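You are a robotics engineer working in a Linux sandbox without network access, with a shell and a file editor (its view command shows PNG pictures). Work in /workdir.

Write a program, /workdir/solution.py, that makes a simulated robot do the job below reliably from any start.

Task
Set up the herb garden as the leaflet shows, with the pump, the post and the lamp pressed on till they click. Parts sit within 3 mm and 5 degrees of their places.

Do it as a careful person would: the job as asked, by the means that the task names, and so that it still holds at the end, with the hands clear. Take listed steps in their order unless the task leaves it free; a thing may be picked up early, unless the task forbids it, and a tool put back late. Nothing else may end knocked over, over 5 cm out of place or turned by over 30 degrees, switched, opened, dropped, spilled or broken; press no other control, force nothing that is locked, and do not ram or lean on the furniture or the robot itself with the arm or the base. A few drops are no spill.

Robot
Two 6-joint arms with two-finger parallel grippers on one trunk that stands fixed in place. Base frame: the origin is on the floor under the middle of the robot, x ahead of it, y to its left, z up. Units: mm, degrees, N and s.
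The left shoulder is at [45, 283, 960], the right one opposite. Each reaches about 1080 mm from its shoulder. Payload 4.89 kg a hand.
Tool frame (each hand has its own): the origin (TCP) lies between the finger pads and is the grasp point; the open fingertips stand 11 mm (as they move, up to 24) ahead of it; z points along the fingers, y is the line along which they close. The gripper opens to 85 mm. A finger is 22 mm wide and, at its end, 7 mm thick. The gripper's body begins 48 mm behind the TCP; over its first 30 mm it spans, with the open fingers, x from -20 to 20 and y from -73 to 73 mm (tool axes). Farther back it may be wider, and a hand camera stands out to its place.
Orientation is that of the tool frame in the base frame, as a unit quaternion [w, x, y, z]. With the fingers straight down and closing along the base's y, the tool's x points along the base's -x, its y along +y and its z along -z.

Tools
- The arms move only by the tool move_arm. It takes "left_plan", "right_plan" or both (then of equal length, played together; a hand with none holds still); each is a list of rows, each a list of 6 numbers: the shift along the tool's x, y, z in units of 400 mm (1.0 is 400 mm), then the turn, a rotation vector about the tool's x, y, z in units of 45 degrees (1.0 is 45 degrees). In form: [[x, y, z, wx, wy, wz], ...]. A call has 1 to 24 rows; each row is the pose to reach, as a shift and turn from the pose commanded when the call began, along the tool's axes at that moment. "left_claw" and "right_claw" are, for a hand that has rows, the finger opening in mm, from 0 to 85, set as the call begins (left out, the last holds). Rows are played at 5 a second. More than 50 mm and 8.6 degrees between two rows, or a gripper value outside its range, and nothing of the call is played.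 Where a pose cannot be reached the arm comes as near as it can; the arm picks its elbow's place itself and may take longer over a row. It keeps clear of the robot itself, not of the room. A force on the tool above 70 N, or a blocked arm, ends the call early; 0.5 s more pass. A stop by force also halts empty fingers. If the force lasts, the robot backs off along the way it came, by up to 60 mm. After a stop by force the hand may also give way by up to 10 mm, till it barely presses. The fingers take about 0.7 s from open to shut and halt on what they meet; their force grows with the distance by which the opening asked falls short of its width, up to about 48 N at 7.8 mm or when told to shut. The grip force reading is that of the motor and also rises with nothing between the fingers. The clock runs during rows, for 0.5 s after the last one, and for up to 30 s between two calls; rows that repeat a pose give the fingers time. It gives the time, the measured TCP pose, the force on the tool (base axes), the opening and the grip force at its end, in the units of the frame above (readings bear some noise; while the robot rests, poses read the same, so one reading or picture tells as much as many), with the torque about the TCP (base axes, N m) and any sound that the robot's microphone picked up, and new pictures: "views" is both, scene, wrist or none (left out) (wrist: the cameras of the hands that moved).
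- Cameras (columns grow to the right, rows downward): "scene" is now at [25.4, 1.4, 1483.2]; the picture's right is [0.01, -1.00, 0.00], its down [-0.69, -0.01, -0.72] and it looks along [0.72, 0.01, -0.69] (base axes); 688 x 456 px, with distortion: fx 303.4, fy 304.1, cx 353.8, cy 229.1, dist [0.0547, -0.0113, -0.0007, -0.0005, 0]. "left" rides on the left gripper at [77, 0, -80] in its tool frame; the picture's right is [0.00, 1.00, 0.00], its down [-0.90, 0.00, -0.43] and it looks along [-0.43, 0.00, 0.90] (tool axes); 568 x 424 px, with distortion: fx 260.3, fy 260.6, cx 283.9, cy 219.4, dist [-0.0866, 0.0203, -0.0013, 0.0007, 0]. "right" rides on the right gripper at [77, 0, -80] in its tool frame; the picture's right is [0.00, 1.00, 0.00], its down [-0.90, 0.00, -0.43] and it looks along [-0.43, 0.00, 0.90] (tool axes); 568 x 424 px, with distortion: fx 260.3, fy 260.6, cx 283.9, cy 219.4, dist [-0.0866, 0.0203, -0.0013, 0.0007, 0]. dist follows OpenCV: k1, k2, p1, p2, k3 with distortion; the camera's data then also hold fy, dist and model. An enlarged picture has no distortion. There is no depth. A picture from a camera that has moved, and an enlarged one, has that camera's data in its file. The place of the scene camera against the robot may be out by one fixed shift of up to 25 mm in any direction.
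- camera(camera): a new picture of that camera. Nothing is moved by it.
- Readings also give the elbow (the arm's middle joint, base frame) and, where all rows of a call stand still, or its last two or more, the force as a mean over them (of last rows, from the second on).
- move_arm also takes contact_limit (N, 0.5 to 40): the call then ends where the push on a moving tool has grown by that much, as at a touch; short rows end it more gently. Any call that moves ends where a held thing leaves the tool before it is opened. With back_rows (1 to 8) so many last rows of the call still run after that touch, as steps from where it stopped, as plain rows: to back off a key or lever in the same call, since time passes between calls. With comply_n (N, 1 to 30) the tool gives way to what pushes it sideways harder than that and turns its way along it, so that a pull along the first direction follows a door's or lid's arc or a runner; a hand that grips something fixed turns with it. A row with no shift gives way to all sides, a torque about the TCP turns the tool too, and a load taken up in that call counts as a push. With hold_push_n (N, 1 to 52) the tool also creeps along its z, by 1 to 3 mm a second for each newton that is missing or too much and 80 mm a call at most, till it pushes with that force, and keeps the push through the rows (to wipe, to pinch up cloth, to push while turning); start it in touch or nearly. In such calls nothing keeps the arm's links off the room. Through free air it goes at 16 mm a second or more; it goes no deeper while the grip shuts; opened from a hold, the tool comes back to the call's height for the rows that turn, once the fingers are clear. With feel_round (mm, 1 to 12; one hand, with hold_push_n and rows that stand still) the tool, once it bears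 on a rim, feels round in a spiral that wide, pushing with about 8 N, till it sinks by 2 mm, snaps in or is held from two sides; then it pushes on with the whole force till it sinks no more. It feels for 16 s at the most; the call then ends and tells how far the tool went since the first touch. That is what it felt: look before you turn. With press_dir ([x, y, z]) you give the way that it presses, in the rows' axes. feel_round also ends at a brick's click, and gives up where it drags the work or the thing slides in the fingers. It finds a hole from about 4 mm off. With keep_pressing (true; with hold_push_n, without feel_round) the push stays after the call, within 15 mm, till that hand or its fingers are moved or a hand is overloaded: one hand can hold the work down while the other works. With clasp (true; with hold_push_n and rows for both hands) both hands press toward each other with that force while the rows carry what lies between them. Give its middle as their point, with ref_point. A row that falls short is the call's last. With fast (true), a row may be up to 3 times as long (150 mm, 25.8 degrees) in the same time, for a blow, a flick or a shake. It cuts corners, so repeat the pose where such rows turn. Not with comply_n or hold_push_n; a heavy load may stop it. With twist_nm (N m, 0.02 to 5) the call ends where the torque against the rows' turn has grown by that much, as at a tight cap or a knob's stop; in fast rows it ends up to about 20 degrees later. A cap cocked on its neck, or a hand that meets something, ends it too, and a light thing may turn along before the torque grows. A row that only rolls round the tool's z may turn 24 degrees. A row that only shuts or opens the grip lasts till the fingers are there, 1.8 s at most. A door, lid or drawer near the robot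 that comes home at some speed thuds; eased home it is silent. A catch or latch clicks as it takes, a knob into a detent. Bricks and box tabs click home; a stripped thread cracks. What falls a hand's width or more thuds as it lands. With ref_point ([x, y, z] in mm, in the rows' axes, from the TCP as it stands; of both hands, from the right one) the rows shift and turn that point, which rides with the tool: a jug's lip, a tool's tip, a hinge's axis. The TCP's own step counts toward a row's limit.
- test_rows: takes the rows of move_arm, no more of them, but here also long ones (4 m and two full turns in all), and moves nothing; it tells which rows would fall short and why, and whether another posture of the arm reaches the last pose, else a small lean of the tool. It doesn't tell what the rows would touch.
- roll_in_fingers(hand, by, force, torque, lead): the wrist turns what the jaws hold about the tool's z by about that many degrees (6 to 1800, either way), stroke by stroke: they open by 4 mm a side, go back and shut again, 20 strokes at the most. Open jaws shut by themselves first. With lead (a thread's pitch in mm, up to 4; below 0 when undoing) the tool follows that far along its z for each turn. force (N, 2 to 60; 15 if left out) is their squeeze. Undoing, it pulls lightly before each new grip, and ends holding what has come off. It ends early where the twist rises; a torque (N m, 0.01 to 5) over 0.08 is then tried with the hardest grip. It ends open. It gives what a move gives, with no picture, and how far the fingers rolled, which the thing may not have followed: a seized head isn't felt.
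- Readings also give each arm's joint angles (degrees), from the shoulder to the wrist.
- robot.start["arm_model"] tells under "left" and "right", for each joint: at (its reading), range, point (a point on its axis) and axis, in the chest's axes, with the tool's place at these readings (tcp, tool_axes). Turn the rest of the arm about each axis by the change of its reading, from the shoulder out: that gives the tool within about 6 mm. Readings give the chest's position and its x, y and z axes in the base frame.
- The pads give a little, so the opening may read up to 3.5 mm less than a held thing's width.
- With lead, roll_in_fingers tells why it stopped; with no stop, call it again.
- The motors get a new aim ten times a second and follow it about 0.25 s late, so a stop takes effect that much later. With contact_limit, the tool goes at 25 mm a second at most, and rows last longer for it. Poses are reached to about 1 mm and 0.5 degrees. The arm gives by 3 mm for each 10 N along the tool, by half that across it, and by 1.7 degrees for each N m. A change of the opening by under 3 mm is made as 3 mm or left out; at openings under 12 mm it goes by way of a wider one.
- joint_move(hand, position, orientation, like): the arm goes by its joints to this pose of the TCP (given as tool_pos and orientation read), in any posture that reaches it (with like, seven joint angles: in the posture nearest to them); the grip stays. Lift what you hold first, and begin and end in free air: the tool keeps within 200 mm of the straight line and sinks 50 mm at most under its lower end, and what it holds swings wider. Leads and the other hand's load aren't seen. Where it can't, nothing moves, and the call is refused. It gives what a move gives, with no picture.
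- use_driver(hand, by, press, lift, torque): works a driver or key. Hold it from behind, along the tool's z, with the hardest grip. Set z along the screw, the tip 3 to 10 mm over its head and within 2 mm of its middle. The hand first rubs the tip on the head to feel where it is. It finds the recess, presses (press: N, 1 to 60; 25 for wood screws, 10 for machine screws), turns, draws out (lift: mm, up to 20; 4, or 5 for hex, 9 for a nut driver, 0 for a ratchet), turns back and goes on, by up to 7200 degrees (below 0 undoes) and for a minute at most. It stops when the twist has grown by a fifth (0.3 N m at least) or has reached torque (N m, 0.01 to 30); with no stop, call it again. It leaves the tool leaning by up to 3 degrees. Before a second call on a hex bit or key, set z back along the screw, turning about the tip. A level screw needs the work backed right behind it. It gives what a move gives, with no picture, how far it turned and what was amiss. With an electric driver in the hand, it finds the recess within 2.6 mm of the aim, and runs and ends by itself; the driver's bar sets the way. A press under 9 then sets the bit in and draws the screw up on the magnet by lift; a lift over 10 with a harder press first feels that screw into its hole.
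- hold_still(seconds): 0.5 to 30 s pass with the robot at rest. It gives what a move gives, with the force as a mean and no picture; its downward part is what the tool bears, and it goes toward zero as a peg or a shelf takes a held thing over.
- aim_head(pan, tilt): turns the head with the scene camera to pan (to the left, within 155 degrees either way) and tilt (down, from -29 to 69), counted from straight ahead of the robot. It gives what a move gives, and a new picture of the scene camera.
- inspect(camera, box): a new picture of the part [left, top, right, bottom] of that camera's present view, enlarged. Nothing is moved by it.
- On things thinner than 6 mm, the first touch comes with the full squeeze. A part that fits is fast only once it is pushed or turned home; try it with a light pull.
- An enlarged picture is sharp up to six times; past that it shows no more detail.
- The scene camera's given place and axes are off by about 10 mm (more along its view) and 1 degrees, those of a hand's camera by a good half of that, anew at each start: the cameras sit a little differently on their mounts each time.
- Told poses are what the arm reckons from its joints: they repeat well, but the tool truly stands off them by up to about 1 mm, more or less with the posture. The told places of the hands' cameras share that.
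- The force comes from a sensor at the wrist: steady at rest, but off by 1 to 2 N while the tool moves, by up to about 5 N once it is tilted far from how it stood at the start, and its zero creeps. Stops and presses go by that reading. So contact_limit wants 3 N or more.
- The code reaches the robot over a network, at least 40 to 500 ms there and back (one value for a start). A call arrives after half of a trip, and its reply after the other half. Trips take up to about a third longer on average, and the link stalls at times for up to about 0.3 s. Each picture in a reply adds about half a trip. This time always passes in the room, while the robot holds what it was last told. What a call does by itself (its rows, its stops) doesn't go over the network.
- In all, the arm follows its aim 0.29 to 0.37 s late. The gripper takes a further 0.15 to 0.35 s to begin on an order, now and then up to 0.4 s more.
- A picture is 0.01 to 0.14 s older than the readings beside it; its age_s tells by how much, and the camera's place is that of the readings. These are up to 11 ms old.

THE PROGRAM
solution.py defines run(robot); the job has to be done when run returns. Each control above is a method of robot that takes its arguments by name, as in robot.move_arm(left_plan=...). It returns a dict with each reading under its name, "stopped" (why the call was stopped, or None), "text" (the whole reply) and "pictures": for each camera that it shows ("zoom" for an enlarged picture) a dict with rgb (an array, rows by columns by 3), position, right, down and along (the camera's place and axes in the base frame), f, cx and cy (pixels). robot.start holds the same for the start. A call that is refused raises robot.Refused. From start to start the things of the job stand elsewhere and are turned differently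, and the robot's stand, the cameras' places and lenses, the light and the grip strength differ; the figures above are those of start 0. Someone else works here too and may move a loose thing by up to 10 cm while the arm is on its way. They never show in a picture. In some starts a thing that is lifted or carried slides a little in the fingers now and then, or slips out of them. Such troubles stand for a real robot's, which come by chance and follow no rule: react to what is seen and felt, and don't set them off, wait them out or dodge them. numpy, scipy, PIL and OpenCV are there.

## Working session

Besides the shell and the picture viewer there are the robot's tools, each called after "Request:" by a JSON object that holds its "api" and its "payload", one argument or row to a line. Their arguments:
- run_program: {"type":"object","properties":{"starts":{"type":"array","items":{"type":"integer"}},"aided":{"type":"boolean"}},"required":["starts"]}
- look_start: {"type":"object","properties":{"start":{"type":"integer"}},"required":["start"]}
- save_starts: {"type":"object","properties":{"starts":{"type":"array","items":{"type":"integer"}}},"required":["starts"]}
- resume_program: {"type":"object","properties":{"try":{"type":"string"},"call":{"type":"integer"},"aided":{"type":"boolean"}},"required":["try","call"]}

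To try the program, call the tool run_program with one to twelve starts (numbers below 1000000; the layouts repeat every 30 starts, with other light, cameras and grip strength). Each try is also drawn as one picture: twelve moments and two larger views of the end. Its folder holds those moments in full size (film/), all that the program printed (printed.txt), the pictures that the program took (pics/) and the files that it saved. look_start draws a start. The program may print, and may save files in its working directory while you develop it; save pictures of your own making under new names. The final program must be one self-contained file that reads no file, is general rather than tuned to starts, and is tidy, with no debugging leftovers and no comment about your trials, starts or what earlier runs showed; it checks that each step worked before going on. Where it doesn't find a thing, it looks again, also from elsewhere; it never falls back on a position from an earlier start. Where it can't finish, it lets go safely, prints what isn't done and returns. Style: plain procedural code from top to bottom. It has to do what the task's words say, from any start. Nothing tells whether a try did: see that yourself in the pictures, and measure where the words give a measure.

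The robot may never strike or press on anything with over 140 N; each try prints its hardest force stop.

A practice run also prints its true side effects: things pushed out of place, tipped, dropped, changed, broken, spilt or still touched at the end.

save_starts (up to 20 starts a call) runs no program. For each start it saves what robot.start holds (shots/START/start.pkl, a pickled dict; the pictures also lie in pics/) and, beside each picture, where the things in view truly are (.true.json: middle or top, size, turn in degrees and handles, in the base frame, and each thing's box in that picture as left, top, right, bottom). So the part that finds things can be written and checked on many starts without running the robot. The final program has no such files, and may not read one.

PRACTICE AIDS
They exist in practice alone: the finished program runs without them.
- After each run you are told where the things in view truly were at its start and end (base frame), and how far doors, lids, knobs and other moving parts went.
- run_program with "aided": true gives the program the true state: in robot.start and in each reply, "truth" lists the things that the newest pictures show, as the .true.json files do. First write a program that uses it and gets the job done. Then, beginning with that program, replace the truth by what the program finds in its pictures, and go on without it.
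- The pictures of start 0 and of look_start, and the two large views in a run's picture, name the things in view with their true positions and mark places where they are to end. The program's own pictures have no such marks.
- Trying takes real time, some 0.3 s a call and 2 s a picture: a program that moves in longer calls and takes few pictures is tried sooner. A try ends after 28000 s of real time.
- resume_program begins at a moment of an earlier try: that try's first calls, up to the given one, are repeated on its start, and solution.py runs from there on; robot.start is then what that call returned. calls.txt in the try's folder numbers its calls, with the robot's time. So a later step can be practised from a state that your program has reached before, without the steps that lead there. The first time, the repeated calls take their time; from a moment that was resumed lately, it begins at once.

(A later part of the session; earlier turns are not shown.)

Request:
{"api": "run_program", "payload": {
  "starts": [1,5,9,12,16,21,24,25]
}}

```text
start 1: the program ran to its end; ended at 687 s after 274 calls; force stops 0; side effects: none; picture: runs/032_start1/film.png
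truly, at the start (base frame, mm): garden tank middle [808.0, 33.0, 777.0], turned 14.0 degrees; planting deck middle [701.0, 362.0, 756.0], turned 107.0 degrees; green pod basket middle [675.0, -172.0, 764.0], turned -90.0 degrees; peat plug middle [686.0, -128.0, 762.0], turned 105.0 degrees; pod dome middle [792.0, -172.0, 765.0], turned -90.0 degrees; green pod basket middle [675.0, -280.0, 764.0], turned -90.0 degrees; peat plug middle [613.0, -353.0, 762.0], turned -24.0 degrees; pod dome middle [921.0, -227.0, 747.0], turned 131.0 degrees; green pod basket middle [675.0, -334.0, 764.0], turned -90.0 degrees; peat plug middle [730.0, -280.0, 767.0], turned -90.0 degrees; pod dome middle [603.0, -189.0, 747.0], turned -81.0 degrees; yellow pod basket middle [675.0, -226.0, 764.0], turned -90.0 degrees; peat plug middle [730.0, -334.0, 767.0], turned -90.0 degrees; pod dome middle [792.0, -334.0, 765.0], turned -90.0 degrees; yellow pod basket middle [644.0, -434.0, 759.0], turned 61.0 degrees; peat plug middle [730.0, -388.0, 767.0], turned -90.0 degrees
truly, at the end (base frame, mm): garden tank middle [807.0, 36.0, 777.0], turned 14.0 degrees; planting deck middle [810.0, 22.0, 831.0], turned 14.0 degrees; green pod basket middle [675.0, -172.0, 764.0], turned -90.0 degrees; peat plug middle [686.0, -128.0, 762.0], turned 105.0 degrees; pod dome middle [792.0, -172.0, 765.0], turned -90.0 degrees; green pod basket middle [675.0, -280.0, 764.0], turned -90.0 degrees; peat plug middle [613.0, -353.0, 762.0], turned -24.0 degrees; pod dome middle [921.0, -227.0, 747.0], turned 131.0 degrees; green pod basket middle [675.0, -334.0, 764.0], turned -90.0 degrees; peat plug middle [730.0, -280.0, 767.0], turned -90.0 degrees; pod dome middle [603.0, -189.0, 747.0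], turned -81.0 degrees; yellow pod basket middle [675.0, -226.0, 764.0], turned -90.0 degrees; peat plug middle [730.0, -334.0, 767.0], turned -90.0 degrees; pod dome middle [792.0, -334.0, 765.0], turned -90.0 degrees; yellow pod basket middle [644.0, -434.0, 759.0], turned 61.0 degrees; peat plug middle [730.0, -388.0, 767.0], turned -90.0 degrees
Trying again, as the pump has slipped out of the right hand
GAVE UP pump
Trying again, as the post has slipped out of the right hand
Trying again, as the lamp has slipped out of the left hand
The herb garden is set up.
cpu 87

start 5: the program ran to its end; ended at 486 s after 212 calls; force stops 0; side effects: none; picture: runs/032_start5/film.png
truly, at the start (base frame, mm): garden tank middle [827.0, 8.0, 777.0], turned 7.0 degrees; planting deck middle [674.0, 349.0, 756.0], turned -90.0 degrees; green pod basket middle [675.0, -172.0, 764.0], turned -90.0 degrees; peat plug middle [671.0, -125.0, 762.0], turned -57.0 degrees; pod dome middle [792.0, -172.0, 765.0], turned -90.0 degrees; green pod basket middle [610.0, -191.0, 759.0], turned 118.0 degrees; peat plug middle [730.0, -226.0, 767.0], turned -90.0 degrees; pod dome middle [957.0, -240.0, 747.0], turned -72.0 degrees; green pod basket middle [613.0, -298.0, 759.0], turned -55.0 degrees; peat plug middle [730.0, -280.0, 767.0], turned -90.0 degrees; pod dome middle [792.0, -280.0, 765.0], turned -90.0 degrees; yellow pod basket middle [603.0, -360.0, 759.0], turned -48.0 degrees; peat plug middle [675.0, -334.0, 767.0], turned 96.0 degrees; pod dome middle [726.0, -362.0, 765.0], turned -85.0 degrees; yellow pod basket middle [701.0, -434.0, 759.0], turned -72.0 degrees; peat plug middle [642.0, -438.0, 762.0], turned -157.0 degrees
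truly, at the end (base frame, mm): garden tank middle [827.0, 7.0, 777.0], turned 7.0 degrees; planting deck middle [828.0, -7.0, 831.0], turned 7.0 degrees; green pod basket middle [675.0, -172.0, 764.0], turned -90.0 degrees; peat plug middle [671.0, -125.0, 762.0], turned -57.0 degrees; pod dome middle [792.0, -172.0, 765.0], turned -90.0 degrees; green pod basket middle [610.0, -191.0, 759.0], turned 118.0 degrees; peat plug middle [730.0, -226.0, 767.0], turned -90.0 degrees; pod dome middle [957.0, -240.0, 747.0], turned -72.0 degrees; green pod basket middle [613.0, -298.0, 759.0], turned -55.0 degrees; peat plug middle [730.0, -280.0, 767.0], turned -90.0 degrees; pod dome middle [792.0, -280.0, 765.0], turned -90.0 degrees; yellow pod basket middle [603.0, -360.0, 759.0], turned -48.0 degrees; peat plug middle [675.0, -334.0, 767.0], turned 96.0 degrees; pod dome middle [726.0, -362.0, 765.0], turned -85.0 degrees; yellow pod basket middle [701.0, -434.0, 759.0], turned -72.0 degrees; peat plug middle [642.0, -438.0, 762.0], turned -157.0 degrees
Trying again, as the pump has slipped out of the left hand
Trying again, as the post has slipped out of the right hand
Trying again, as the lamp has slipped out of the left hand
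The herb garden is set up.
cpu 56

start 9: the program ran to its end; ended at 604 s after 209 calls; force stops 0; side effects: none; picture: runs/032_start9/film.png
truly, at the start (base frame, mm): garden tank middle [718.0, 32.0, 777.0], turned 127.0 degrees; planting deck middle [729.0, 380.0, 756.0], turned -85.0 degrees; green pod basket middle [675.0, -172.0, 764.0], turned -90.0 degrees; peat plug middle [730.0, -172.0, 767.0], turned -90.0 degrees; pod dome middle [868.0, -417.0, 765.0], turned 139.0 degrees; green pod basket middle [675.0, -280.0, 764.0], turned -90.0 degrees; peat plug middle [730.0, -226.0, 767.0], turned -90.0 degrees; pod dome middle [792.0, -226.0, 765.0], turned -90.0 degrees; green pod basket middle [611.0, -303.0, 759.0], turned -22.0 degrees; peat plug middle [628.0, -220.0, 762.0], turned 100.0 degrees; pod dome middle [922.0, -191.0, 747.0], turned -153.0 degrees; yellow pod basket middle [675.0, -226.0, 764.0], turned -90.0 degrees; peat plug middle [730.0, -334.0, 767.0], turned -90.0 degrees; pod dome middle [792.0, -334.0, 765.0], turned -90.0 degrees; yellow pod basket middle [675.0, -388.0, 764.0], turned -90.0 degrees; peat plug middle [748.0, -438.0, 762.0], turned -9.0 degrees
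truly, at the end (base frame, mm): garden tank middle [714.0, 36.0, 777.0], turned 127.0 degrees; planting deck middle [725.0, 45.0, 831.0], turned 127.0 degrees; green pod basket middle [675.0, -172.0, 764.0], turned -90.0 degrees; peat plug middle [730.0, -172.0, 767.0], turned -90.0 degrees; pod dome middle [868.0, -417.0, 765.0], turned 139.0 degrees; green pod basket middle [675.0, -280.0, 764.0], turned -90.0 degrees; peat plug middle [730.0, -226.0, 767.0], turned -90.0 degrees; pod dome middle [792.0, -226.0, 765.0], turned -90.0 degrees; green pod basket middle [611.0, -303.0, 759.0], turned -22.0 degrees; peat plug middle [628.0, -220.0, 762.0], turned 100.0 degrees; pod dome middle [922.0, -191.0, 747.0], turned -153.0 degrees; yellow pod basket middle [675.0, -226.0, 764.0], turned -90.0 degrees; peat plug middle [730.0, -334.0, 767.0], turned -90.0 degrees; pod dome middle [792.0, -334.0, 765.0], turned -90.0 degrees; yellow pod basket middle [675.0, -388.0, 764.0], turned -90.0 degrees; peat plug middle [748.0, -438.0, 762.0], turned -9.0 degrees
Trying again, as the pump has slipped out of the left hand
Trying again, as the post has slipped out of the right hand
Trying again, as the lamp has slipped out of the left hand
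The herb garden is set up.
cpu 51

start 12: the program ran to its end; ended at 556 s after 212 calls; force stops 0; side effects: none; picture: runs/032_start12/film.png
truly, at the start (base frame, mm): garden tank middle [815.0, 73.0, 777.0], turned 8.0 degrees; planting deck middle [739.0, 432.0, 756.0], turned -84.0 degrees; green pod basket middle [725.0, -122.0, 764.0], turned -90.0 degrees; peat plug middle [941.0, -388.0, 762.0], turned 138.0 degrees; pod dome middle [842.0, -122.0, 765.0], turned -90.0 degrees; green pod basket middle [653.0, -211.0, 759.0], turned 174.0 degrees; peat plug middle [975.0, -192.0, 762.0], turned 4.0 degrees; pod dome middle [842.0, -176.0, 765.0], turned -90.0 degrees; green pod basket middle [725.0, -284.0, 764.0], turned -90.0 degrees; peat plug middle [661.0, -305.0, 762.0], turned 146.0 degrees; pod dome middle [842.0, -230.0, 765.0], turned -90.0 degrees; yellow pod basket middle [657.0, -156.0, 759.0], turned 173.0 degrees; peat plug middle [780.0, -284.0, 767.0], turned -90.0 degrees; pod dome middle [842.0, -284.0, 765.0], turned -90.0 degrees; yellow pod basket middle [682.0, -362.0, 759.0], turned 98.0 degrees; peat plug middle [780.0, -338.0, 767.0], turned -90.0 degrees
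truly, at the end (base frame, mm): garden tank middle [817.0, 75.0, 777.0], turned 8.0 degrees; planting deck middle [819.0, 61.0, 831.0], turned 8.0 degrees; green pod basket middle [725.0, -122.0, 764.0], turned -90.0 degrees; peat plug middle [941.0, -388.0, 762.0], turned 138.0 degrees; pod dome middle [842.0, -122.0, 765.0], turned -90.0 degrees; green pod basket middle [653.0, -211.0, 759.0], turned 174.0 degrees; peat plug middle [975.0, -192.0, 762.0], turned 4.0 degrees; pod dome middle [842.0, -176.0, 765.0], turned -90.0 degrees; green pod basket middle [725.0, -284.0, 764.0], turned -90.0 degrees; peat plug middle [661.0, -305.0, 762.0], turned 146.0 degrees; pod dome middle [842.0, -230.0, 765.0], turned -90.0 degrees; yellow pod basket middle [657.0, -156.0, 759.0], turned 173.0 degrees; peat plug middle [780.0, -284.0, 767.0], turned -90.0 degrees; pod dome middle [842.0, -284.0, 765.0], turned -90.0 degrees; yellow pod basket middle [682.0, -362.0, 759.0], turned 98.0 degrees; peat plug middle [780.0, -338.0, 767.0], turned -90.0 degrees
Trying again, as the pump has slipped out of the right hand
Trying again, as there is no room to take the pump
Trying again, as there is no room to take the pump
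Trying again, as there is no room to take the pump
GAVE UP pump
Trying again, as the post has slipped out of the right hand
Trying again, as the lamp has slipped out of the left hand
The herb garden is set up.
cpu 54

start 16: the program ran to its end; ended at 437 s after 194 calls; force stops 0; side effects: none; picture: runs/032_start16/film.png
truly, at the start (base frame, mm): garden tank middle [896.0, 86.0, 777.0], turned -23.0 degrees; planting deck middle [760.0, 419.0, 756.0], turned -81.0 degrees; green pod basket middle [680.0, -102.0, 759.0], turned 143.0 degrees; peat plug middle [780.0, -122.0, 767.0], turned -90.0 degrees; pod dome middle [842.0, -122.0, 765.0], turned -90.0 degrees; green pod basket middle [725.0, -230.0, 764.0], turned -90.0 degrees; peat plug middle [780.0, -176.0, 767.0], turned -90.0 degrees; pod dome middle [842.0, -176.0, 765.0], turned -90.0 degrees; green pod basket middle [660.0, -241.0, 759.0], turned 63.0 degrees; peat plug middle [780.0, -230.0, 767.0], turned -90.0 degrees; pod dome middle [918.0, -176.0, 765.0], turned -161.0 degrees; yellow pod basket middle [725.0, -176.0, 764.0], turned -90.0 degrees; peat plug middle [650.0, -291.0, 762.0], turned 44.0 degrees; pod dome middle [842.0, -284.0, 765.0], turned -90.0 degrees; yellow pod basket middle [678.0, -345.0, 759.0], turned -55.0 degrees; peat plug middle [810.0, -387.0, 762.0], turned 177.0 degrees
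truly, at the end (base frame, mm): garden tank middle [862.0, 149.0, 777.0], turned -23.0 degrees; planting deck middle [856.0, 136.0, 831.0], turned -23.0 degrees; green pod basket middle [680.0, -102.0, 759.0], turned 143.0 degrees; peat plug middle [780.0, -122.0, 767.0], turned -90.0 degrees; pod dome middle [842.0, -122.0, 765.0], turned -90.0 degrees; green pod basket middle [725.0, -230.0, 764.0], turned -90.0 degrees; peat plug middle [780.0, -176.0, 767.0], turned -90.0 degrees; pod dome middle [842.0, -176.0, 765.0], turned -90.0 degrees; green pod basket middle [660.0, -241.0, 759.0], turned 63.0 degrees; peat plug middle [780.0, -230.0, 767.0], turned -90.0 degrees; pod dome middle [918.0, -176.0, 765.0], turned -161.0 degrees; yellow pod basket middle [725.0, -176.0, 764.0], turned -90.0 degrees; peat plug middle [650.0, -291.0, 762.0], turned 44.0 degrees; pod dome middle [842.0, -284.0, 765.0], turned -90.0 degrees; yellow pod basket middle [678.0, -345.0, 759.0], turned -55.0 degrees; peat plug middle [810.0, -387.0, 762.0], turned 177.0 degrees
Trying again, as the pump has slipped out of the right hand
GAVE UP pump
Trying again, as there is no room to take the post
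Trying again, as there is no room to take the post
Trying again, as there is no room to take the post
Trying again, as there is no room to take the post
GAVE UP post
dev stop
cpu 78

start 21: the program ran to its end; ended at 683 s after 266 calls; force stops 0; side effects: none; picture: runs/032_start21/film.png
truly, at the start (base frame, mm): garden tank middle [857.0, 74.0, 777.0], turned -87.0 degrees; planting deck middle [739.0, 398.0, 756.0], turned -88.0 degrees; green pod basket middle [725.0, -122.0, 764.0], turned -90.0 degrees; peat plug middle [780.0, -122.0, 767.0], turned -90.0 degrees; pod dome middle [842.0, -122.0, 765.0], turned -90.0 degrees; green pod basket middle [660.0, -200.0, 759.0], turned -136.0 degrees; peat plug middle [780.0, -176.0, 767.0], turned -90.0 degrees; pod dome middle [842.0, -176.0, 765.0], turned -90.0 degrees; green pod basket middle [651.0, -269.0, 759.0], turned 41.0 degrees; peat plug middle [727.0, -176.0, 767.0], turned -144.0 degrees; pod dome middle [842.0, -230.0, 765.0], turned -90.0 degrees; yellow pod basket middle [675.0, -135.0, 759.0], turned 178.0 degrees; peat plug middle [780.0, -284.0, 767.0], turned -90.0 degrees; pod dome middle [982.0, -188.0, 747.0], turned -25.0 degrees; yellow pod basket middle [725.0, -338.0, 764.0], turned -90.0 degrees; peat plug middle [948.0, -388.0, 762.0], turned 34.0 degrees
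truly, at the end (base frame, mm): garden tank middle [746.0, 64.0, 777.0], turned -117.0 degrees; planting deck middle [733.0, 70.0, 831.0], turned -117.0 degrees; green pod basket middle [725.0, -122.0, 764.0], turned -90.0 degrees; peat plug middle [780.0, -122.0, 767.0], turned -90.0 degrees; pod dome middle [842.0, -122.0, 765.0], turned -90.0 degrees; green pod basket middle [660.0, -200.0, 759.0], turned -136.0 degrees; peat plug middle [780.0, -176.0, 767.0], turned -90.0 degrees; pod dome middle [842.0, -176.0, 765.0], turned -90.0 degrees; green pod basket middle [651.0, -269.0, 759.0], turned 41.0 degrees; peat plug middle [727.0, -176.0, 767.0], turned -144.0 degrees; pod dome middle [842.0, -230.0, 765.0], turned -90.0 degrees; yellow pod basket middle [675.0, -135.0, 759.0], turned 178.0 degrees; peat plug middle [780.0, -284.0, 767.0], turned -90.0 degrees; pod dome middle [982.0, -188.0, 747.0], turned -25.0 degrees; yellow pod basket middle [725.0, -338.0, 764.0], turned -90.0 degrees; peat plug middle [948.0, -388.0, 762.0], turned 34.0 degrees
Trying again, as the post has slipped out of the right hand
Trying again, as the lamp has slipped out of the left hand
The herb garden is set up.
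cpu 56

start 24: the program ran to its end; ended at 662 s after 247 calls; force stops 0; side effects: none; picture: runs/032_start24/film.png
truly, at the start (base frame, mm): garden tank middle [879.0, 36.0, 777.0], turned -31.0 degrees; planting deck middle [756.0, 354.0, 756.0], turned -84.0 degrees; green pod basket middle [677.0, -160.0, 759.0], turned -7.0 degrees; peat plug middle [780.0, -172.0, 767.0], turned -90.0 degrees; pod dome middle [842.0, -172.0, 765.0], turned -90.0 degrees; green pod basket middle [725.0, -280.0, 764.0], turned -90.0 degrees; peat plug middle [658.0, -270.0, 762.0], turned -32.0 degrees; pod dome middle [842.0, -226.0, 765.0], turned -90.0 degrees; green pod basket middle [725.0, -334.0, 764.0], turned -90.0 degrees; peat plug middle [666.0, -338.0, 762.0], turned -157.0 degrees; pod dome middle [842.0, -280.0, 765.0], turned -90.0 degrees; yellow pod basket middle [725.0, -226.0, 764.0], turned -90.0 degrees; peat plug middle [780.0, -334.0, 767.0], turned -90.0 degrees; pod dome middle [1008.0, -241.0, 747.0], turned 24.0 degrees; yellow pod basket middle [764.0, -435.0, 759.0], turned -28.0 degrees; peat plug middle [780.0, -388.0, 767.0], turned -90.0 degrees
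truly, at the end (base frame, mm): garden tank middle [831.0, 18.0, 777.0], turned -2.0 degrees; planting deck middle [830.0, 5.0, 831.0], turned -2.0 degrees; green pod basket middle [672.0, -177.0, 744.0], turned -179.0 degrees; peat plug middle [783.0, -173.0, 767.0], turned -105.0 degrees; pod dome middle [843.0, -173.0, 765.0], turned -90.0 degrees; green pod basket middle [727.0, -281.0, 764.0], turned -90.0 degrees; peat plug middle [658.0, -270.0, 762.0], turned -32.0 degrees; pod dome middle [845.0, -225.0, 765.0], turned -91.0 degrees; green pod basket middle [727.0, -334.0, 764.0], turned -90.0 degrees; peat plug middle [666.0, -338.0, 762.0], turned -157.0 degrees; pod dome middle [843.0, -281.0, 765.0], turned -90.0 degrees; yellow pod basket middle [728.0, -227.0, 764.0], turned -76.0 degrees; peat plug middle [782.0, -335.0, 767.0], turned -90.0 degrees; pod dome middle [1008.0, -241.0, 747.0], turned 24.0 degrees; yellow pod basket middle [764.0, -435.0, 759.0], turned -28.0 degrees; peat plug middle [782.0, -389.0, 767.0], turned -90.0 degrees
Trying again, as the post has slipped out of the right hand
Trying again, as the lamp has slipped out of the left hand
Trying again, as there is no room to take the lamp
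Trying again, as there is no room to take the lamp
GAVE UP lamp
The herb garden is set up.
cpu 59

start 25: the program ran to its end; ended at 522 s after 223 calls; force stops 0; side effects: none; picture: runs/032_start25/film.png
truly, at the start (base frame, mm): garden tank middle [768.0, 98.0, 777.0], turned -166.0 degrees; planting deck middle [708.0, 455.0, 756.0], turned -97.0 degrees; green pod basket middle [675.0, -122.0, 764.0], turned -90.0 degrees; peat plug middle [730.0, -122.0, 767.0], turned -90.0 degrees; pod dome middle [792.0, -122.0, 765.0], turned -90.0 degrees; green pod basket middle [603.0, -157.0, 759.0], turned 50.0 degrees; peat plug middle [730.0, -176.0, 767.0], turned -90.0 degrees; pod dome middle [933.0, -162.0, 747.0], turned -50.0 degrees; green pod basket middle [675.0, -284.0, 764.0], turned -90.0 degrees; peat plug middle [730.0, -230.0, 767.0], turned -90.0 degrees; pod dome middle [848.0, -181.0, 765.0], turned 8.0 degrees; yellow pod basket middle [609.0, -319.0, 759.0], turned -87.0 degrees; peat plug middle [730.0, -284.0, 767.0], turned -90.0 degrees; pod dome middle [618.0, -255.0, 747.0], turned -164.0 degrees; yellow pod basket middle [630.0, -372.0, 759.0], turned -78.0 degrees; peat plug middle [730.0, -338.0, 767.0], turned -90.0 degrees
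truly, at the end (base frame, mm): garden tank middle [767.0, 97.0, 777.0], turned -167.0 degrees; planting deck middle [763.0, 110.0, 831.0], turned -167.0 degrees; green pod basket middle [675.0, -122.0, 764.0], turned -90.0 degrees; peat plug middle [730.0, -122.0, 767.0], turned -90.0 degrees; pod dome middle [792.0, -122.0, 765.0], turned -90.0 degrees; green pod basket middle [603.0, -157.0, 759.0], turned 50.0 degrees; peat plug middle [730.0, -176.0, 767.0], turned -90.0 degrees; pod dome middle [933.0, -162.0, 747.0], turned -50.0 degrees; green pod basket middle [675.0, -284.0, 764.0], turned -90.0 degrees; peat plug middle [730.0, -230.0, 767.0], turned -90.0 degrees; pod dome middle [848.0, -181.0, 765.0], turned 8.0 degrees; yellow pod basket middle [609.0, -319.0, 759.0], turned -87.0 degrees; peat plug middle [730.0, -284.0, 767.0], turned -90.0 degrees; pod dome middle [618.0, -255.0, 747.0], turned -164.0 degrees; yellow pod basket middle [630.0, -372.0, 759.0], turned -78.0 degrees; peat plug middle [730.0, -338.0, 767.0], turned -90.0 degrees
Trying again, as the pump has slipped out of the right hand
Trying again, as there is no room to take the pump
Trying again, as there is no room to take the pump
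Trying again, as there is no room to take the pump
GAVE UP pump
Trying again, as the post has slipped out of the right hand
Trying again, as the post does not go into its place
Trying again, as the lamp has slipped out of the left hand
The herb garden is set up.
cpu 59
```

```bash
cd /workdir; for s in 1 12 16 25; do echo == $s; grep -n -E "FORCED|search|again|GAVE|room" runs/032_start$s/trace.txt | cut -c1-220 | head -30; done
```

```text
== 1
22: 41  100  search right pump [ 948.4 -349.2  747. ]
34: 60  149   FORCED DROP pump <849.5 -313.1 991.7 y94.4 t80.7>
35: 61  151  PRINT Trying again, as the pump has slipped out of the right hand
37: 62  154  search right pump [ 849.7 -312.8  992.2]
50:153  369 PRINT GAVE UP pump
78:186  464    FORCED DROP post <786.3 135.6 882.7 y-166.0 t0.3>
79:187  466  PRINT Trying again, as the post has slipped out of the right hand
81:188  469  search right post [786.5 137.2 882.7]
114:239  601    FORCED DROP lamp <903.6 210.5 1053.7 y95.9 t0.6>
115:240  603  PRINT Trying again, as the lamp has slipped out of the left hand
117:241  606  search left lamp [ 903.6  210.5 1053.7]
== 12
21: 40  100   FORCED DROP pump <1021.0 -248.3 771.2 y77.0 t90.6>
22: 41  102  PRINT Trying again, as the pump has slipped out of the right hand
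24: 42  106  search right pump [1021.  -248.3  771.1]
29: 54  138  PRINT Trying again, as there is no room to take the pump
30: 54  138  search right pump [1004.1 -334.6  878.6]
35: 65  164  PRINT Trying again, as there is no room to take the pump
36: 65  164  search right pump [1002.9 -335.2  879.7]
41: 76  189  PRINT Trying again, as there is no room to take the pump
42: 76  189  search right pump [1003.6 -335.5  879.9]
43: 76  189 PRINT GAVE UP pump
70:111  290    FORCED DROP post <789.6 93.7 883.0 y-158.5 t3.2>
72:112  292  PRINT Trying again, as the post has slipped out of the right hand
74:113  295  search right post [790.4  93.7 882.7]
108:174  460   FORCED DROP lamp <967.4 489.6 771.8 y92.0 t16.5>
109:175  462  PRINT Trying again, as the lamp has slipped out of the left hand
111:176  466  search left lamp [967.4 489.6 771.7]
== 16
33: 55  124  PRINT Trying again, as the pump has slipped out of the right hand
35: 56  128  search right pump [ 973.9 -380.1  902.2]
48:149  331 PRINT GAVE UP pump
71:175  395  PRINT Trying again, as there is no room to take the post
72:175  395  search left post [854.  263.  946.6]
76:181  405  PRINT Trying again, as there is no room to take the post
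77:181  405  search left post [740.8 148.4 949.6]
81:188  422  PRINT Trying again, as there is no room to take the post
82:188  422  search left post [ 740.1   89.5 1003.8]
86:195  437  PRINT Trying again, as there is no room to take the post
87:195  437  search left post [578.7  89.9 948.4]
88:195  437 PRINT GAVE UP post
== 25
21: 38   88   FORCED DROP pump <947.2 -417.8 775.3 y41.4 t89.3>
22: 39   90  PRINT Trying again, as the pump has slipped out of the right hand
24: 40   94  search right pump [ 947.6 -417.9  775.2]
29: 53  122  PRINT Trying again, as there is no room to take the pump
30: 53  122  search right pump [1009.9 -412.8  940.7]
35: 65  146  PRINT Trying again, as there is no room to take the pump
36: 65  146  search right pump [1010.5 -413.1  940.3]
41: 77  171  PRINT Trying again, as there is no room to take the pump
42: 77  171  search right pump [1010.1 -412.8  940.1]
43: 77  171 PRINT GAVE UP pump
70:110  238    FORCED DROP post <857.6 -231.0 853.3 y-90.5 t0.8>
71:111  240  PRINT Trying again, as the post has slipped out of the right hand
73:112  243  search right post [ 857.6 -231.   853.3]
99:146  332  PRINT Trying again, as the post does not go into its place
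131:185  425    FORCED DROP lamp <875.2 434.0 1030.1 y85.6 t17.5>
132:186  427  PRINT Trying again, as the lamp has slipped out of the left hand
134:187  431  search left lamp [ 875.2  434.3 1030. ]
```

```bash
cd /workdir; cat src/f_hold.py; cat dev/rec.py; cat draw.sh tr.sh
```

```text
# ---------------------------------------------------------------- choosing holds

SQUEEZE = {'green': 4, 'yellow': 4, 'plug': 5.5, 'dome': 2.2, 'cap': 6}     # all else is held with full force
SLANTS = (0, 12, -12, 24, -24, 36, -36)
# Heights on a round part: of the fingertips in a hold from the top (and their rise with its slant), of holds from the side.
TIPS = {'green': (47.5, 4), 'yellow': (47.5, 4), 'plug': (48, 4), 'dome': (8, 6), 'cap': (16, 7), 'pump': (49, 4)}
WAISTS = {'green': (20, 52), 'yellow': (20, 52), 'plug': (22, 50), 'dome': (11, 18), 'cap': (0, 26), 'pump': (17, 56)}
# How far over its place a thing is lined up, and how far over it the hand arrives and takes a first look.
HOVER = {'green': 58, 'yellow': 58, 'plug': 63, 'dome': 20, 'cap': 20, 'pump': 22, 'deck': 22, 'post': 48, 'lamp': 28, 'tank': 12}
ARRIVAL = dict({kind: height + 20 for kind, height in HOVER.items()}, pump=90, post=63)


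def round_pinches(kind, way):
    """Ways to pinch a round part: height on its axis, depth of the fingertips, width, slant, and roll of the jaws."""
    def width_at(*heights):
        return 2 * np.interp(heights, *np.transpose(PROFILE[kind])[::-1]).max()

    if way == 'top':
        tips, rise = TIPS[kind]
        return [(tips + rise * np.tan(np.radians(abs(s))), 0, width_at(tips + 5), s, 0) for s in SLANTS]
    if way == 'foot':
        return [(11 if kind == 'cap' else 14, 0, width_at(10), 180 + s, 0) for s in SLANTS]
    radius, height = size_of(kind)
    rows = [(height / 2, min(radius - 4, 9), height, 90, roll) for roll in (90, -90)]
    for waist in WAISTS[kind]:
        for slant in range(42, 127, 12):
            lean = np.radians(abs(90 - slant))
            width = width_at(*np.linspace(waist - 11 - 20 * (slant > 90), waist + 10 + 20 * (slant < 70), 20))
            depth = min((width / 2 - 3 - 11 * np.sin(lean)) / np.cos(lean), 9)
            rows += [(waist, depth, width, sign * slant, 0) for sign in (1, -1)]
    return rows


@lru_cache(None)
def holds(kind, way='top'):
    """All holds on a thing from its top, side or foot: tool poses in its frame, widths, and how awkward they are."""
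    if kind in PROFILE:
        rows = [((0, 0, height), depth, width, yaw, slant, roll)
                for height, depth, width, slant, roll in round_pinches(kind, way) for yaw in range(0, 360, 15)]
    elif way == 'side' and kind == 'post':
        rows = [((0, 0, z), depth - abs(s) / 6, width, yaw + flip, side + s, 0) for z in (110, 80, 135, 50)
                for depth, width, yaw in ((7, 12, 0), (3.5, 20, 90)) for flip in (0, 180) for s in SLANTS for side in (90, -90)]
    elif way == 'foot' and kind == 'lamp':
        rows = [((x, 0, -6), 3 - abs(s) / 6, 49, flip, 180 + s, 0) for x in (-45, 45, -80, 80) for flip in (0, 180) for s in SLANTS]
    else:
        pinches = {'tank': [((0, 77.5, -15), 12, 31, 0)],
                   'deck': [((0, -26, 10), 6, 12, 90), ((0, -26, 10), 6, 38, 0)],
                   'post': [((0, 0, 188), 12, 12, 0), ((0, 0, 188), 12, 20, 90)],
                   'lamp': [((0, y, -8), 9, 32, 90) for y in (76, 52)]}[kind]
        rows = [(point, depth - abs(s) / 8, width, yaw + flip, s, 0) for point, depth, width, yaw in pinches
                for flip in (0, 180) for s in SLANTS if kind != 'post' or s > -20]     # the post's foot has to stay in view
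    tools = np.array([pose(point) @ pointing_down(yaw, slant) @ shift(0, 0, depth - fingertip(width)) @ turn('z', roll)
                      for point, depth, width, yaw, slant, roll in rows])
    widths, slants = (np.array([row[k] for row in rows], float) for k in (2, 4))
    awkward = np.abs((slants + 45) % 90 - 45)
    if kind in PROFILE and way == 'side':       # it should allow passing the part on, or else standing it on the table
        balls = gripper_balls(widths[-1])
        stands = (tools[:, 2, :3] @ balls[:, :3].T + tools[:, 2, 3:] - balls[:, 3] - 5 * (balls[:, 3] > 10)).min(1) > 2
        passes = np.repeat([passable(kind, *hold) for hold in zip(tools[::24], widths[::24])], 24)
        awkward = np.select([passes, stands & (np.abs(slants) < 75)], [.7 * awkward + 15 * (tools[:, 2, 0] > 0), 35], 80)
    if kind == 'lamp' and way != 'foot':
        awkward += 14 * (tools[:, 1, 0] < 0) + np.array([6 * (row[0][1] < 70) for row in rows])
    return tools, widths, awkward


def hands_apart(kind, giving, width):
    """For each hold from the top, the gap between that hand and one that holds the thing already."""
    tools, widths, _ = holds(kind)
    mine, theirs = np.vstack([gripper_balls(width), gripper_balls(width + 14)]), gripper_balls(widths[0] + 14)
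    return np.array([(norm(apply(hold, theirs[:, :3])[:, None] - apply(giving, mine[:, :3]), axis=2) - theirs[:, 3:] - mine[:, 3]).min()
                     for hold in tools])


def passable(kind, giving, width):
    """Whether a hold leaves the top of a thing free for the other hand."""
    if kind not in PROFILE:
        return kind == 'post' or (kind == 'lamp' and giving[2, 2] > 0)
    low = apply(giving, (0, 0, fingertip(width) - 6))[2] < size_of(kind)[1] / 2 - 3
    return low and hands_apart(kind, giving, width)[holds(kind)[2] < 20].max() > 5


def symmetries(kind):
    """The turns of a thing about its own axis that make no difference."""
    return np.array([turn('z', yaw) for yaw in range(0, 360, 15 if kind in PROFILE else 180 if kind == 'post' else 360)])


def raised(poses, height):
    lifted = np.array(poses)
    lifted[..., 2, 3] += height
    return lifted


def backed(poses, distance):
    """Tool poses drawn back from a hold: as nearly upward as the jaws allow."""
    jaws = poses[..., :3, 1]
    result = np.array(poses)
    result[..., :3, 3] += distance * unit(UP - jaws * jaws[..., 2:])
    return result


def room_at(hand, poses, width, spread, solids, floor=0):
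    """Clearance, up to 8 mm, of a hand on its way down to each pose; -50 where it cannot get there."""
    room = np.where(reachable(hand, poses, 4) & reachable(hand, backed(poses, 65), 0), 8., -50)
    for distance, grip in [(0, width), (0, width + spread)] + [(d, width + spread) for d in (6, 20, 40, 65)]:
        live = room > -12
        if live.any():
            gap = clearance(hand, backed(poses[live], max(distance, floor)), gripper_balls(grip), solids)
            room[live] = np.minimum(room[live], gap + (6 + 4 * np.minimum(gap, 0)) * (distance + floor == 0))
    return room


def view_of(target, poses, solids):
    """How clear, up to 15 mm, the camera's line of sight to a target is from each tool pose."""
    eyes = (poses @ DRAWN_MOUNT)[:, :3, 3]
    return gaps(target + unit(eyes - target)[:, None] * np.arange(30, 150, 8)[:, None], solids).min(1).clip(0, 15)


def least_strain(hand, kind, places, tools, awkward):
    """For each place of a thing, the awkwardness of the easiest of some holds that reaches it."""
    options = (symmetries(kind)[:, None] @ tools).reshape(-1, 4, 4)
    poses = (raised(places, ARRIVAL[kind] + 5)[:, None] @ options).reshape(-1, 4, 4)
    possible = reachable(hand, poses, 8, 165).reshape(len(places), -1)
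    return np.where(possible, np.resize(awkward, len(options)), 99).min(1)


def placeable(hand, kind, place, tools, widths):
    """For each hold, the clearance with which the hand can best put the thing in its place."""
    if kind in PROFILE and len(tools) > 24:
        return np.repeat(placeable(hand, kind, place, tools[::24], widths[::24]), 24)
    return np.array([placings(hand, kind, place, hold, width)[1].max() for hold, width in zip(tools, widths)])


def placings(hand, kind, place, hold, width):
    """The tool poses that put a held thing in its place, and the clearance of each."""
    poses = place @ symmetries(kind) @ hold
    room = room_at(hand, poses, width, 8, obstacles(known(kind, fitted=False)), 12)
    return poses, np.where(reachable(hand, raised(poses, ARRIVAL[kind]), 3), room, -50)


def way_up(T):
    return 'top' if T[2, 2] > .8 else 'foot' if T[2, 2] < -.8 else 'side'


def hold_options(hand, thing, place=None):
    """Holds on a thing where it lies, with their widths, finger spreads and merits."""
    kind, T, way = thing['kind'], thing['pose'], way_up(thing['pose'])
    tools, widths, awkward = holds(kind, way)
    poses = T @ tools
    lean = angle_between(poses[:, :3, 2], -UP)
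    merit = -.003 * np.abs(wrist_spin(hand, poses))
    if kind in PROFILE and way == 'side':
        merit -= .1 * awkward + .03 * lean + .06 * np.abs(angle_between(poses[:, :3, 1], UP) - 90) + 100 * (lean > 57)
    else:
        merit -= .1 * np.maximum(awkward, lean) + 100 * (lean > 42) + 1.5 * (tools[:, 2, 0] > 0) * (way == 'side')
    if place is not None and way == 'top':      # a round part can be set down and taken anew
        merit += np.clip(placeable(hand, kind, place, tools, widths) - 5, -4 if kind in PROFILE else -99, 0) * 2
    for missed in NOW['missed']:
        merit -= 5 * (np.abs(poses - missed)[:, :3] / (.3, .3, .3, 12) < 1).all((1, 2))
    solids, rooms = obstacles([thing]), np.full((2, len(tools)), -50.)
    merit += .1 * (view_of(middle_of(kind, T), backed(poses, 55), solids) - 15) * (kind in PROFILE)
    for width in set(widths):
        rows = (widths == width) & (merit > -60)
        for k, spread in enumerate((16, 8)):
            rooms[k, rows] = room_at(hand, poses[rows], width, spread, solids) - 2 * k if rows.any() else 0
    rooms += 1.5 * np.minimum(rooms - 3, 0)
    return tools, widths, np.array([16, 8])[rooms.argmax(0)], merit + rooms.max(0)


def fitness(kind, room, slant):
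    """How well a hold serves for putting a thing in its place, by the room it leaves there and its slant; 0 at best."""
    return 2 * np.minimum(room - 5, 0) - .5 * np.maximum(slant - (12 if kind == 'pump' else 24), 0)


def well_held(hand, place):
    """Whether the hold on a round part is about as good for fitting it as any."""
    load = HELD[hand]
    kind = load['kind']
    tools, widths, slants = holds(kind)
    room = placings(hand, kind, place, inv(load['pose']), load['width'])[1].max()
    best = fitness(kind, placeable('right', kind, place, tools, widths), slants).max()
    return fitness(kind, room, angle_between(load['pose'][:3, 2], -UP)) > best - 4


def free_spots(hand, kind):
    """Bare patches of the table, and for parts wider than its holes of the rack, with their merits."""
    front = where('corner')[0, 3]
    spots = grid(np.arange(45, 400, 10) + front, range(-520, 521, 10), [TABLE + 20])
    space = gaps(spots, obstacles()[1:])
    if kind in ('dome', 'pump'):
        inside = (TOPS['rack'][:2] - np.abs(apply(inv(where('rack')), spots)[:, :2])).min(1)
        spots[inside > 0, 2] += LEVEL['rack'] - TABLE
        space = np.where(inside > 0, np.minimum(gaps(spots, obstacles(known('rack'))[1:]), 1.5 * inside), space)
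    spare = np.min([arm_model(side, spots + 120 * UP, np.tile(-UP, (len(spots), 1)))[1] for side in (hand, 'right')], 0)
    merit = .15 * np.minimum(space, 70) + .05 * np.minimum(spots[:, 0] - front, 130) + .1 * np.minimum(spare - 20, 0)
    merit -= .01 * norm(spots - tool(hand)[:3, 3], axis=1) + 100 * (space < size_of(kind)[0] + 14)
    for _ in range(14):
        best = merit.argmax()
        yield spots[best] - 20 * UP, merit[best]
        merit[norm(spots - spots[best], axis=1) < 50] = -200


def resting_place(hand):
    """The tool pose that rests a held round part where it can best be taken anew: on its foot, if the hold allows."""
    load = HELD[hand]
    kind, width, solids, best = load['kind'], load['width'], obstacles(), (-np.inf,)
    for spot, merit in free_spots(hand, kind):
        for group, penalty in zip(attitudes_of(kind, spot[2]), (0, 6, 6)):
            poses = (shift(*spot[:2], 0) @ np.array(group)[:, None] @ symmetries(kind) @ inv(load['pose'])).reshape(-1, 4, 4)
            lean = angle_between(poses[:, :3, 2], -UP)
            poses = poses[lean < lean.min() + .1]
            spins = wrist_spin(hand, np.vstack([poses, [tool(hand)]]))
            totals = merit - penalty - .03 * lean.min() - .004 * np.abs(spins[:-1] - spins[-1]) - 200 * (lean.min() > 76)
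            totals += 3 * (room_at(hand, poses, width, 10, solids) - 7).clip(max=0) - 50 * ~reachable(hand, raised(poses, 100), 10, 160)
            for k in np.argsort(-totals)[:1 if len(group) == 1 else 8]:
                if totals[k] > best[0]:
                    anew = hold_options('right', {'kind': kind, 'pose': poses[k] @ load['pose']})[3].max()
                    best = max(best, (totals[k] + 2 * min(anew - 7, 0), poses[k]), key=lambda option: option[0])
    return best[1]

import pickle, time as _time, traceback
from PIL import Image
np.set_printoptions(precision=1, suppress=True, linewidth=200)
import sys, builtins
class DevStop(BaseException): pass
def print(*a, **k):
    if not k:
        e = sys.exc_info()[1]
        say('PRINT', *a)
        if e is not None and not isinstance(e, (RuntimeError, DevStop)): say(traceback.format_exc())
    builtins.print(*a, **k)
class Rec:
    def __init__(s, robot):
        s.r = robot; s.start = robot.start; s.Refused = robot.Refused; s.n = globals().get('FIRST', 0); s.last = dict(robot.start)
        s.keep('start', {}, robot.start)
    def keep(s, name, kw, r):
        d = {k: v for k, v in r.items() if k not in('pictures',)}
        d['pictures'] = {c: {a: b for a, b in p.items() if a != 'rgb'} for c, p in (r.get('pictures') or {}).items()}
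        for c, p in (r.get('pictures') or {}).items():
            fn = f'p{s.n:03d}_{c}.png'; d['pictures'][c]['file'] = fn
            Image.fromarray(p['rgb']).save(fn, compress_level=1)
        d['state'] = {k: v for k, v in {**s.last, **d}.items() if k.startswith(('left_', 'right_')) or k == 'time'}
        d['first'] = globals().get('FIRST', 0); d['mem'] = (MOUNT, WOOD, THINGS, HELD)
        with open('log.pkl', 'ab') as f: pickle.dump((name, kw, d), f)
        if (r.get('stopped') and 'as much as was asked' not in r['stopped']) or r.get('heard'): say('  !', name, 'stopped=%s' % str(r.get('stopped'))[11:60], [s.last.get(h + '_tool_pos') and np.array(r[h + '_tool_pos']) for h in SIDE if h + '_plan' in kw], 'heard=%s' % r.get('heard'))
        s.n += 1
    def __getattr__(s, name):
        f = getattr(s.r, name)
        def g(**kw):
            if s.n > LIMIT[0] or sum(TROUBLE) > LIMIT[1]: raise DevStop('dev stop')
            r = f(**kw); s.keep(name, kw, r)
            s.last.update({k: v for k, v in r.items() if k != 'pictures'})
            return r
        return g
DEPTH = [0]; LIMIT = [1100, 5]; TROUBLE = []
def say(*a):
    with open('trace.txt', 'a') as f: print('%3d %4.0f' % (getattr(NOW.get('robot'), 'n', 0), NOW.get('time', 0)), ' ' * DEPTH[0] + ' '.join(map(str, a)), file=f)
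def brief(v):
    if isinstance(v, np.ndarray) and v.shape == (4, 4): return '<%.1f %.1f %.1f y%.1f t%.1f>' % (*v[:3, 3], yaw_of(v), angle_between(v[:3, 2], UP))
    if isinstance(v, dict): return 'pic' if 'rgb' in v else v['kind'] + brief(v['pose'])
    if isinstance(v, (list, tuple)): return '[' + ' '.join(map(brief, v[:4])) + ']'
    if isinstance(v, (float, np.floating)): return '%.2f' % v
    return '' if callable(v) else str(v)
def traced(name, enter=True, extra=None):
    f = globals()[name]
    def g(*a, **k):
        if name == 'fit': TROUBLE.clear()
        if name == 'search': TROUBLE.append(1)
        if enter: say(name, *map(brief, a))
        DEPTH[0] += 1
        try: r = f(*a, **k)
        finally: DEPTH[0] -= 1
        if r is not None or extra: say('=' + name, brief(r), extra(*a) if extra else '')
        return r
    globals()[name] = g
def vec(D): return np.r_[D[:3,3],Rotation.from_matrix(D[:3,:3]).as_rotvec(degrees=True)]
def state(hand, *a): return '%s F%s w%.1f g%.0f' % (brief(tool(hand)), np.array(NOW[hand + '_wrist_force']), opening(hand), NOW[hand + '_gripper_force'])
LAST = {}
def keeping(name):
    f = globals()[name]
    def g(*a, **k):
        LAST[name] = f(*a, **k); return LAST[name]
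    globals()[name] = g
for _n in ('support', 'belief', 'best_fit', 'refine'): keeping(_n)
for _n in ('fit', 'search', 'pick', 'hand_over', 'insert', 'measure_garden', 'set_down', 'shift_tank'): traced(_n)
for _n in ('choose', 'better_place', 'meeting', 'match_fingers', 'line_up', 'well_held', 'resting_place'): traced(_n, False)
for _n in ('clasp', 'press', 'release', 'tamp'): traced(_n, False, state)
traced('find_large', False, lambda p, k, *a: '%s %s' % (k, brief(LAST['best_fit'])))
traced('list_parts', False, lambda p, k, *a: brief(known(k, fitted=False)))
traced('fit_loose', False, lambda p, t: '%s s%.2f b%.2f' % (brief(t), LAST['support'], LAST.get('belief', 0)))
traced('fit_garden', False, lambda *a: '%s s%.2f' % (brief(where('tank')), LAST['support']))
traced('fit_seat', False, lambda *a: brief(LAST['best_fit']))
traced('lower', False, state)
traced('deck_sits', False, lambda *a: brief(LAST['best_fit']))
traced('fit_load', False, lambda p, *a: brief(HELD[p['hand']]))
keeping('sits')
traced('sits', False, lambda h, k, hole: 's%.2f %s' % (LAST['support'], vec(inv(place_of(k, hole)) @ LAST['refine'])))
_run = run
def run(robot):
    try: _run(Rec(robot))
    except DevStop: print('dev stop')
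    print('cpu %.0f' % _time.process_time())
#!/bin/bash
# draw.sh cols scale run:call ...   (call is snapped to the last inspect call at or before it)
c=$1; s=$2; shift 2; rm -f /workdir/v/a.png
python3 -c "
exec(open('/workdir/dev/lib.py').read()); ims=[]
for a in '$*'.split():
    r,cs=a.split(':'); r=sorted(glob.glob('/workdir/runs/'+r))[-1]; L=log(r); ims+=[drawn(r,L,max(i for i in range(min(int(c)+1,len(L))) if L[i][0]=='inspect')) for c in cs.split(',')]
save(ims,$c,$s)"
#!/bin/bash
# tr.sh run from to
awk -v a=$2 -v b=$3 '$1>=a && $1<=b && $1 ~ /^[0-9]+$/' /workdir/runs/$1/trace.txt | cut -c1-${4:-150}
```

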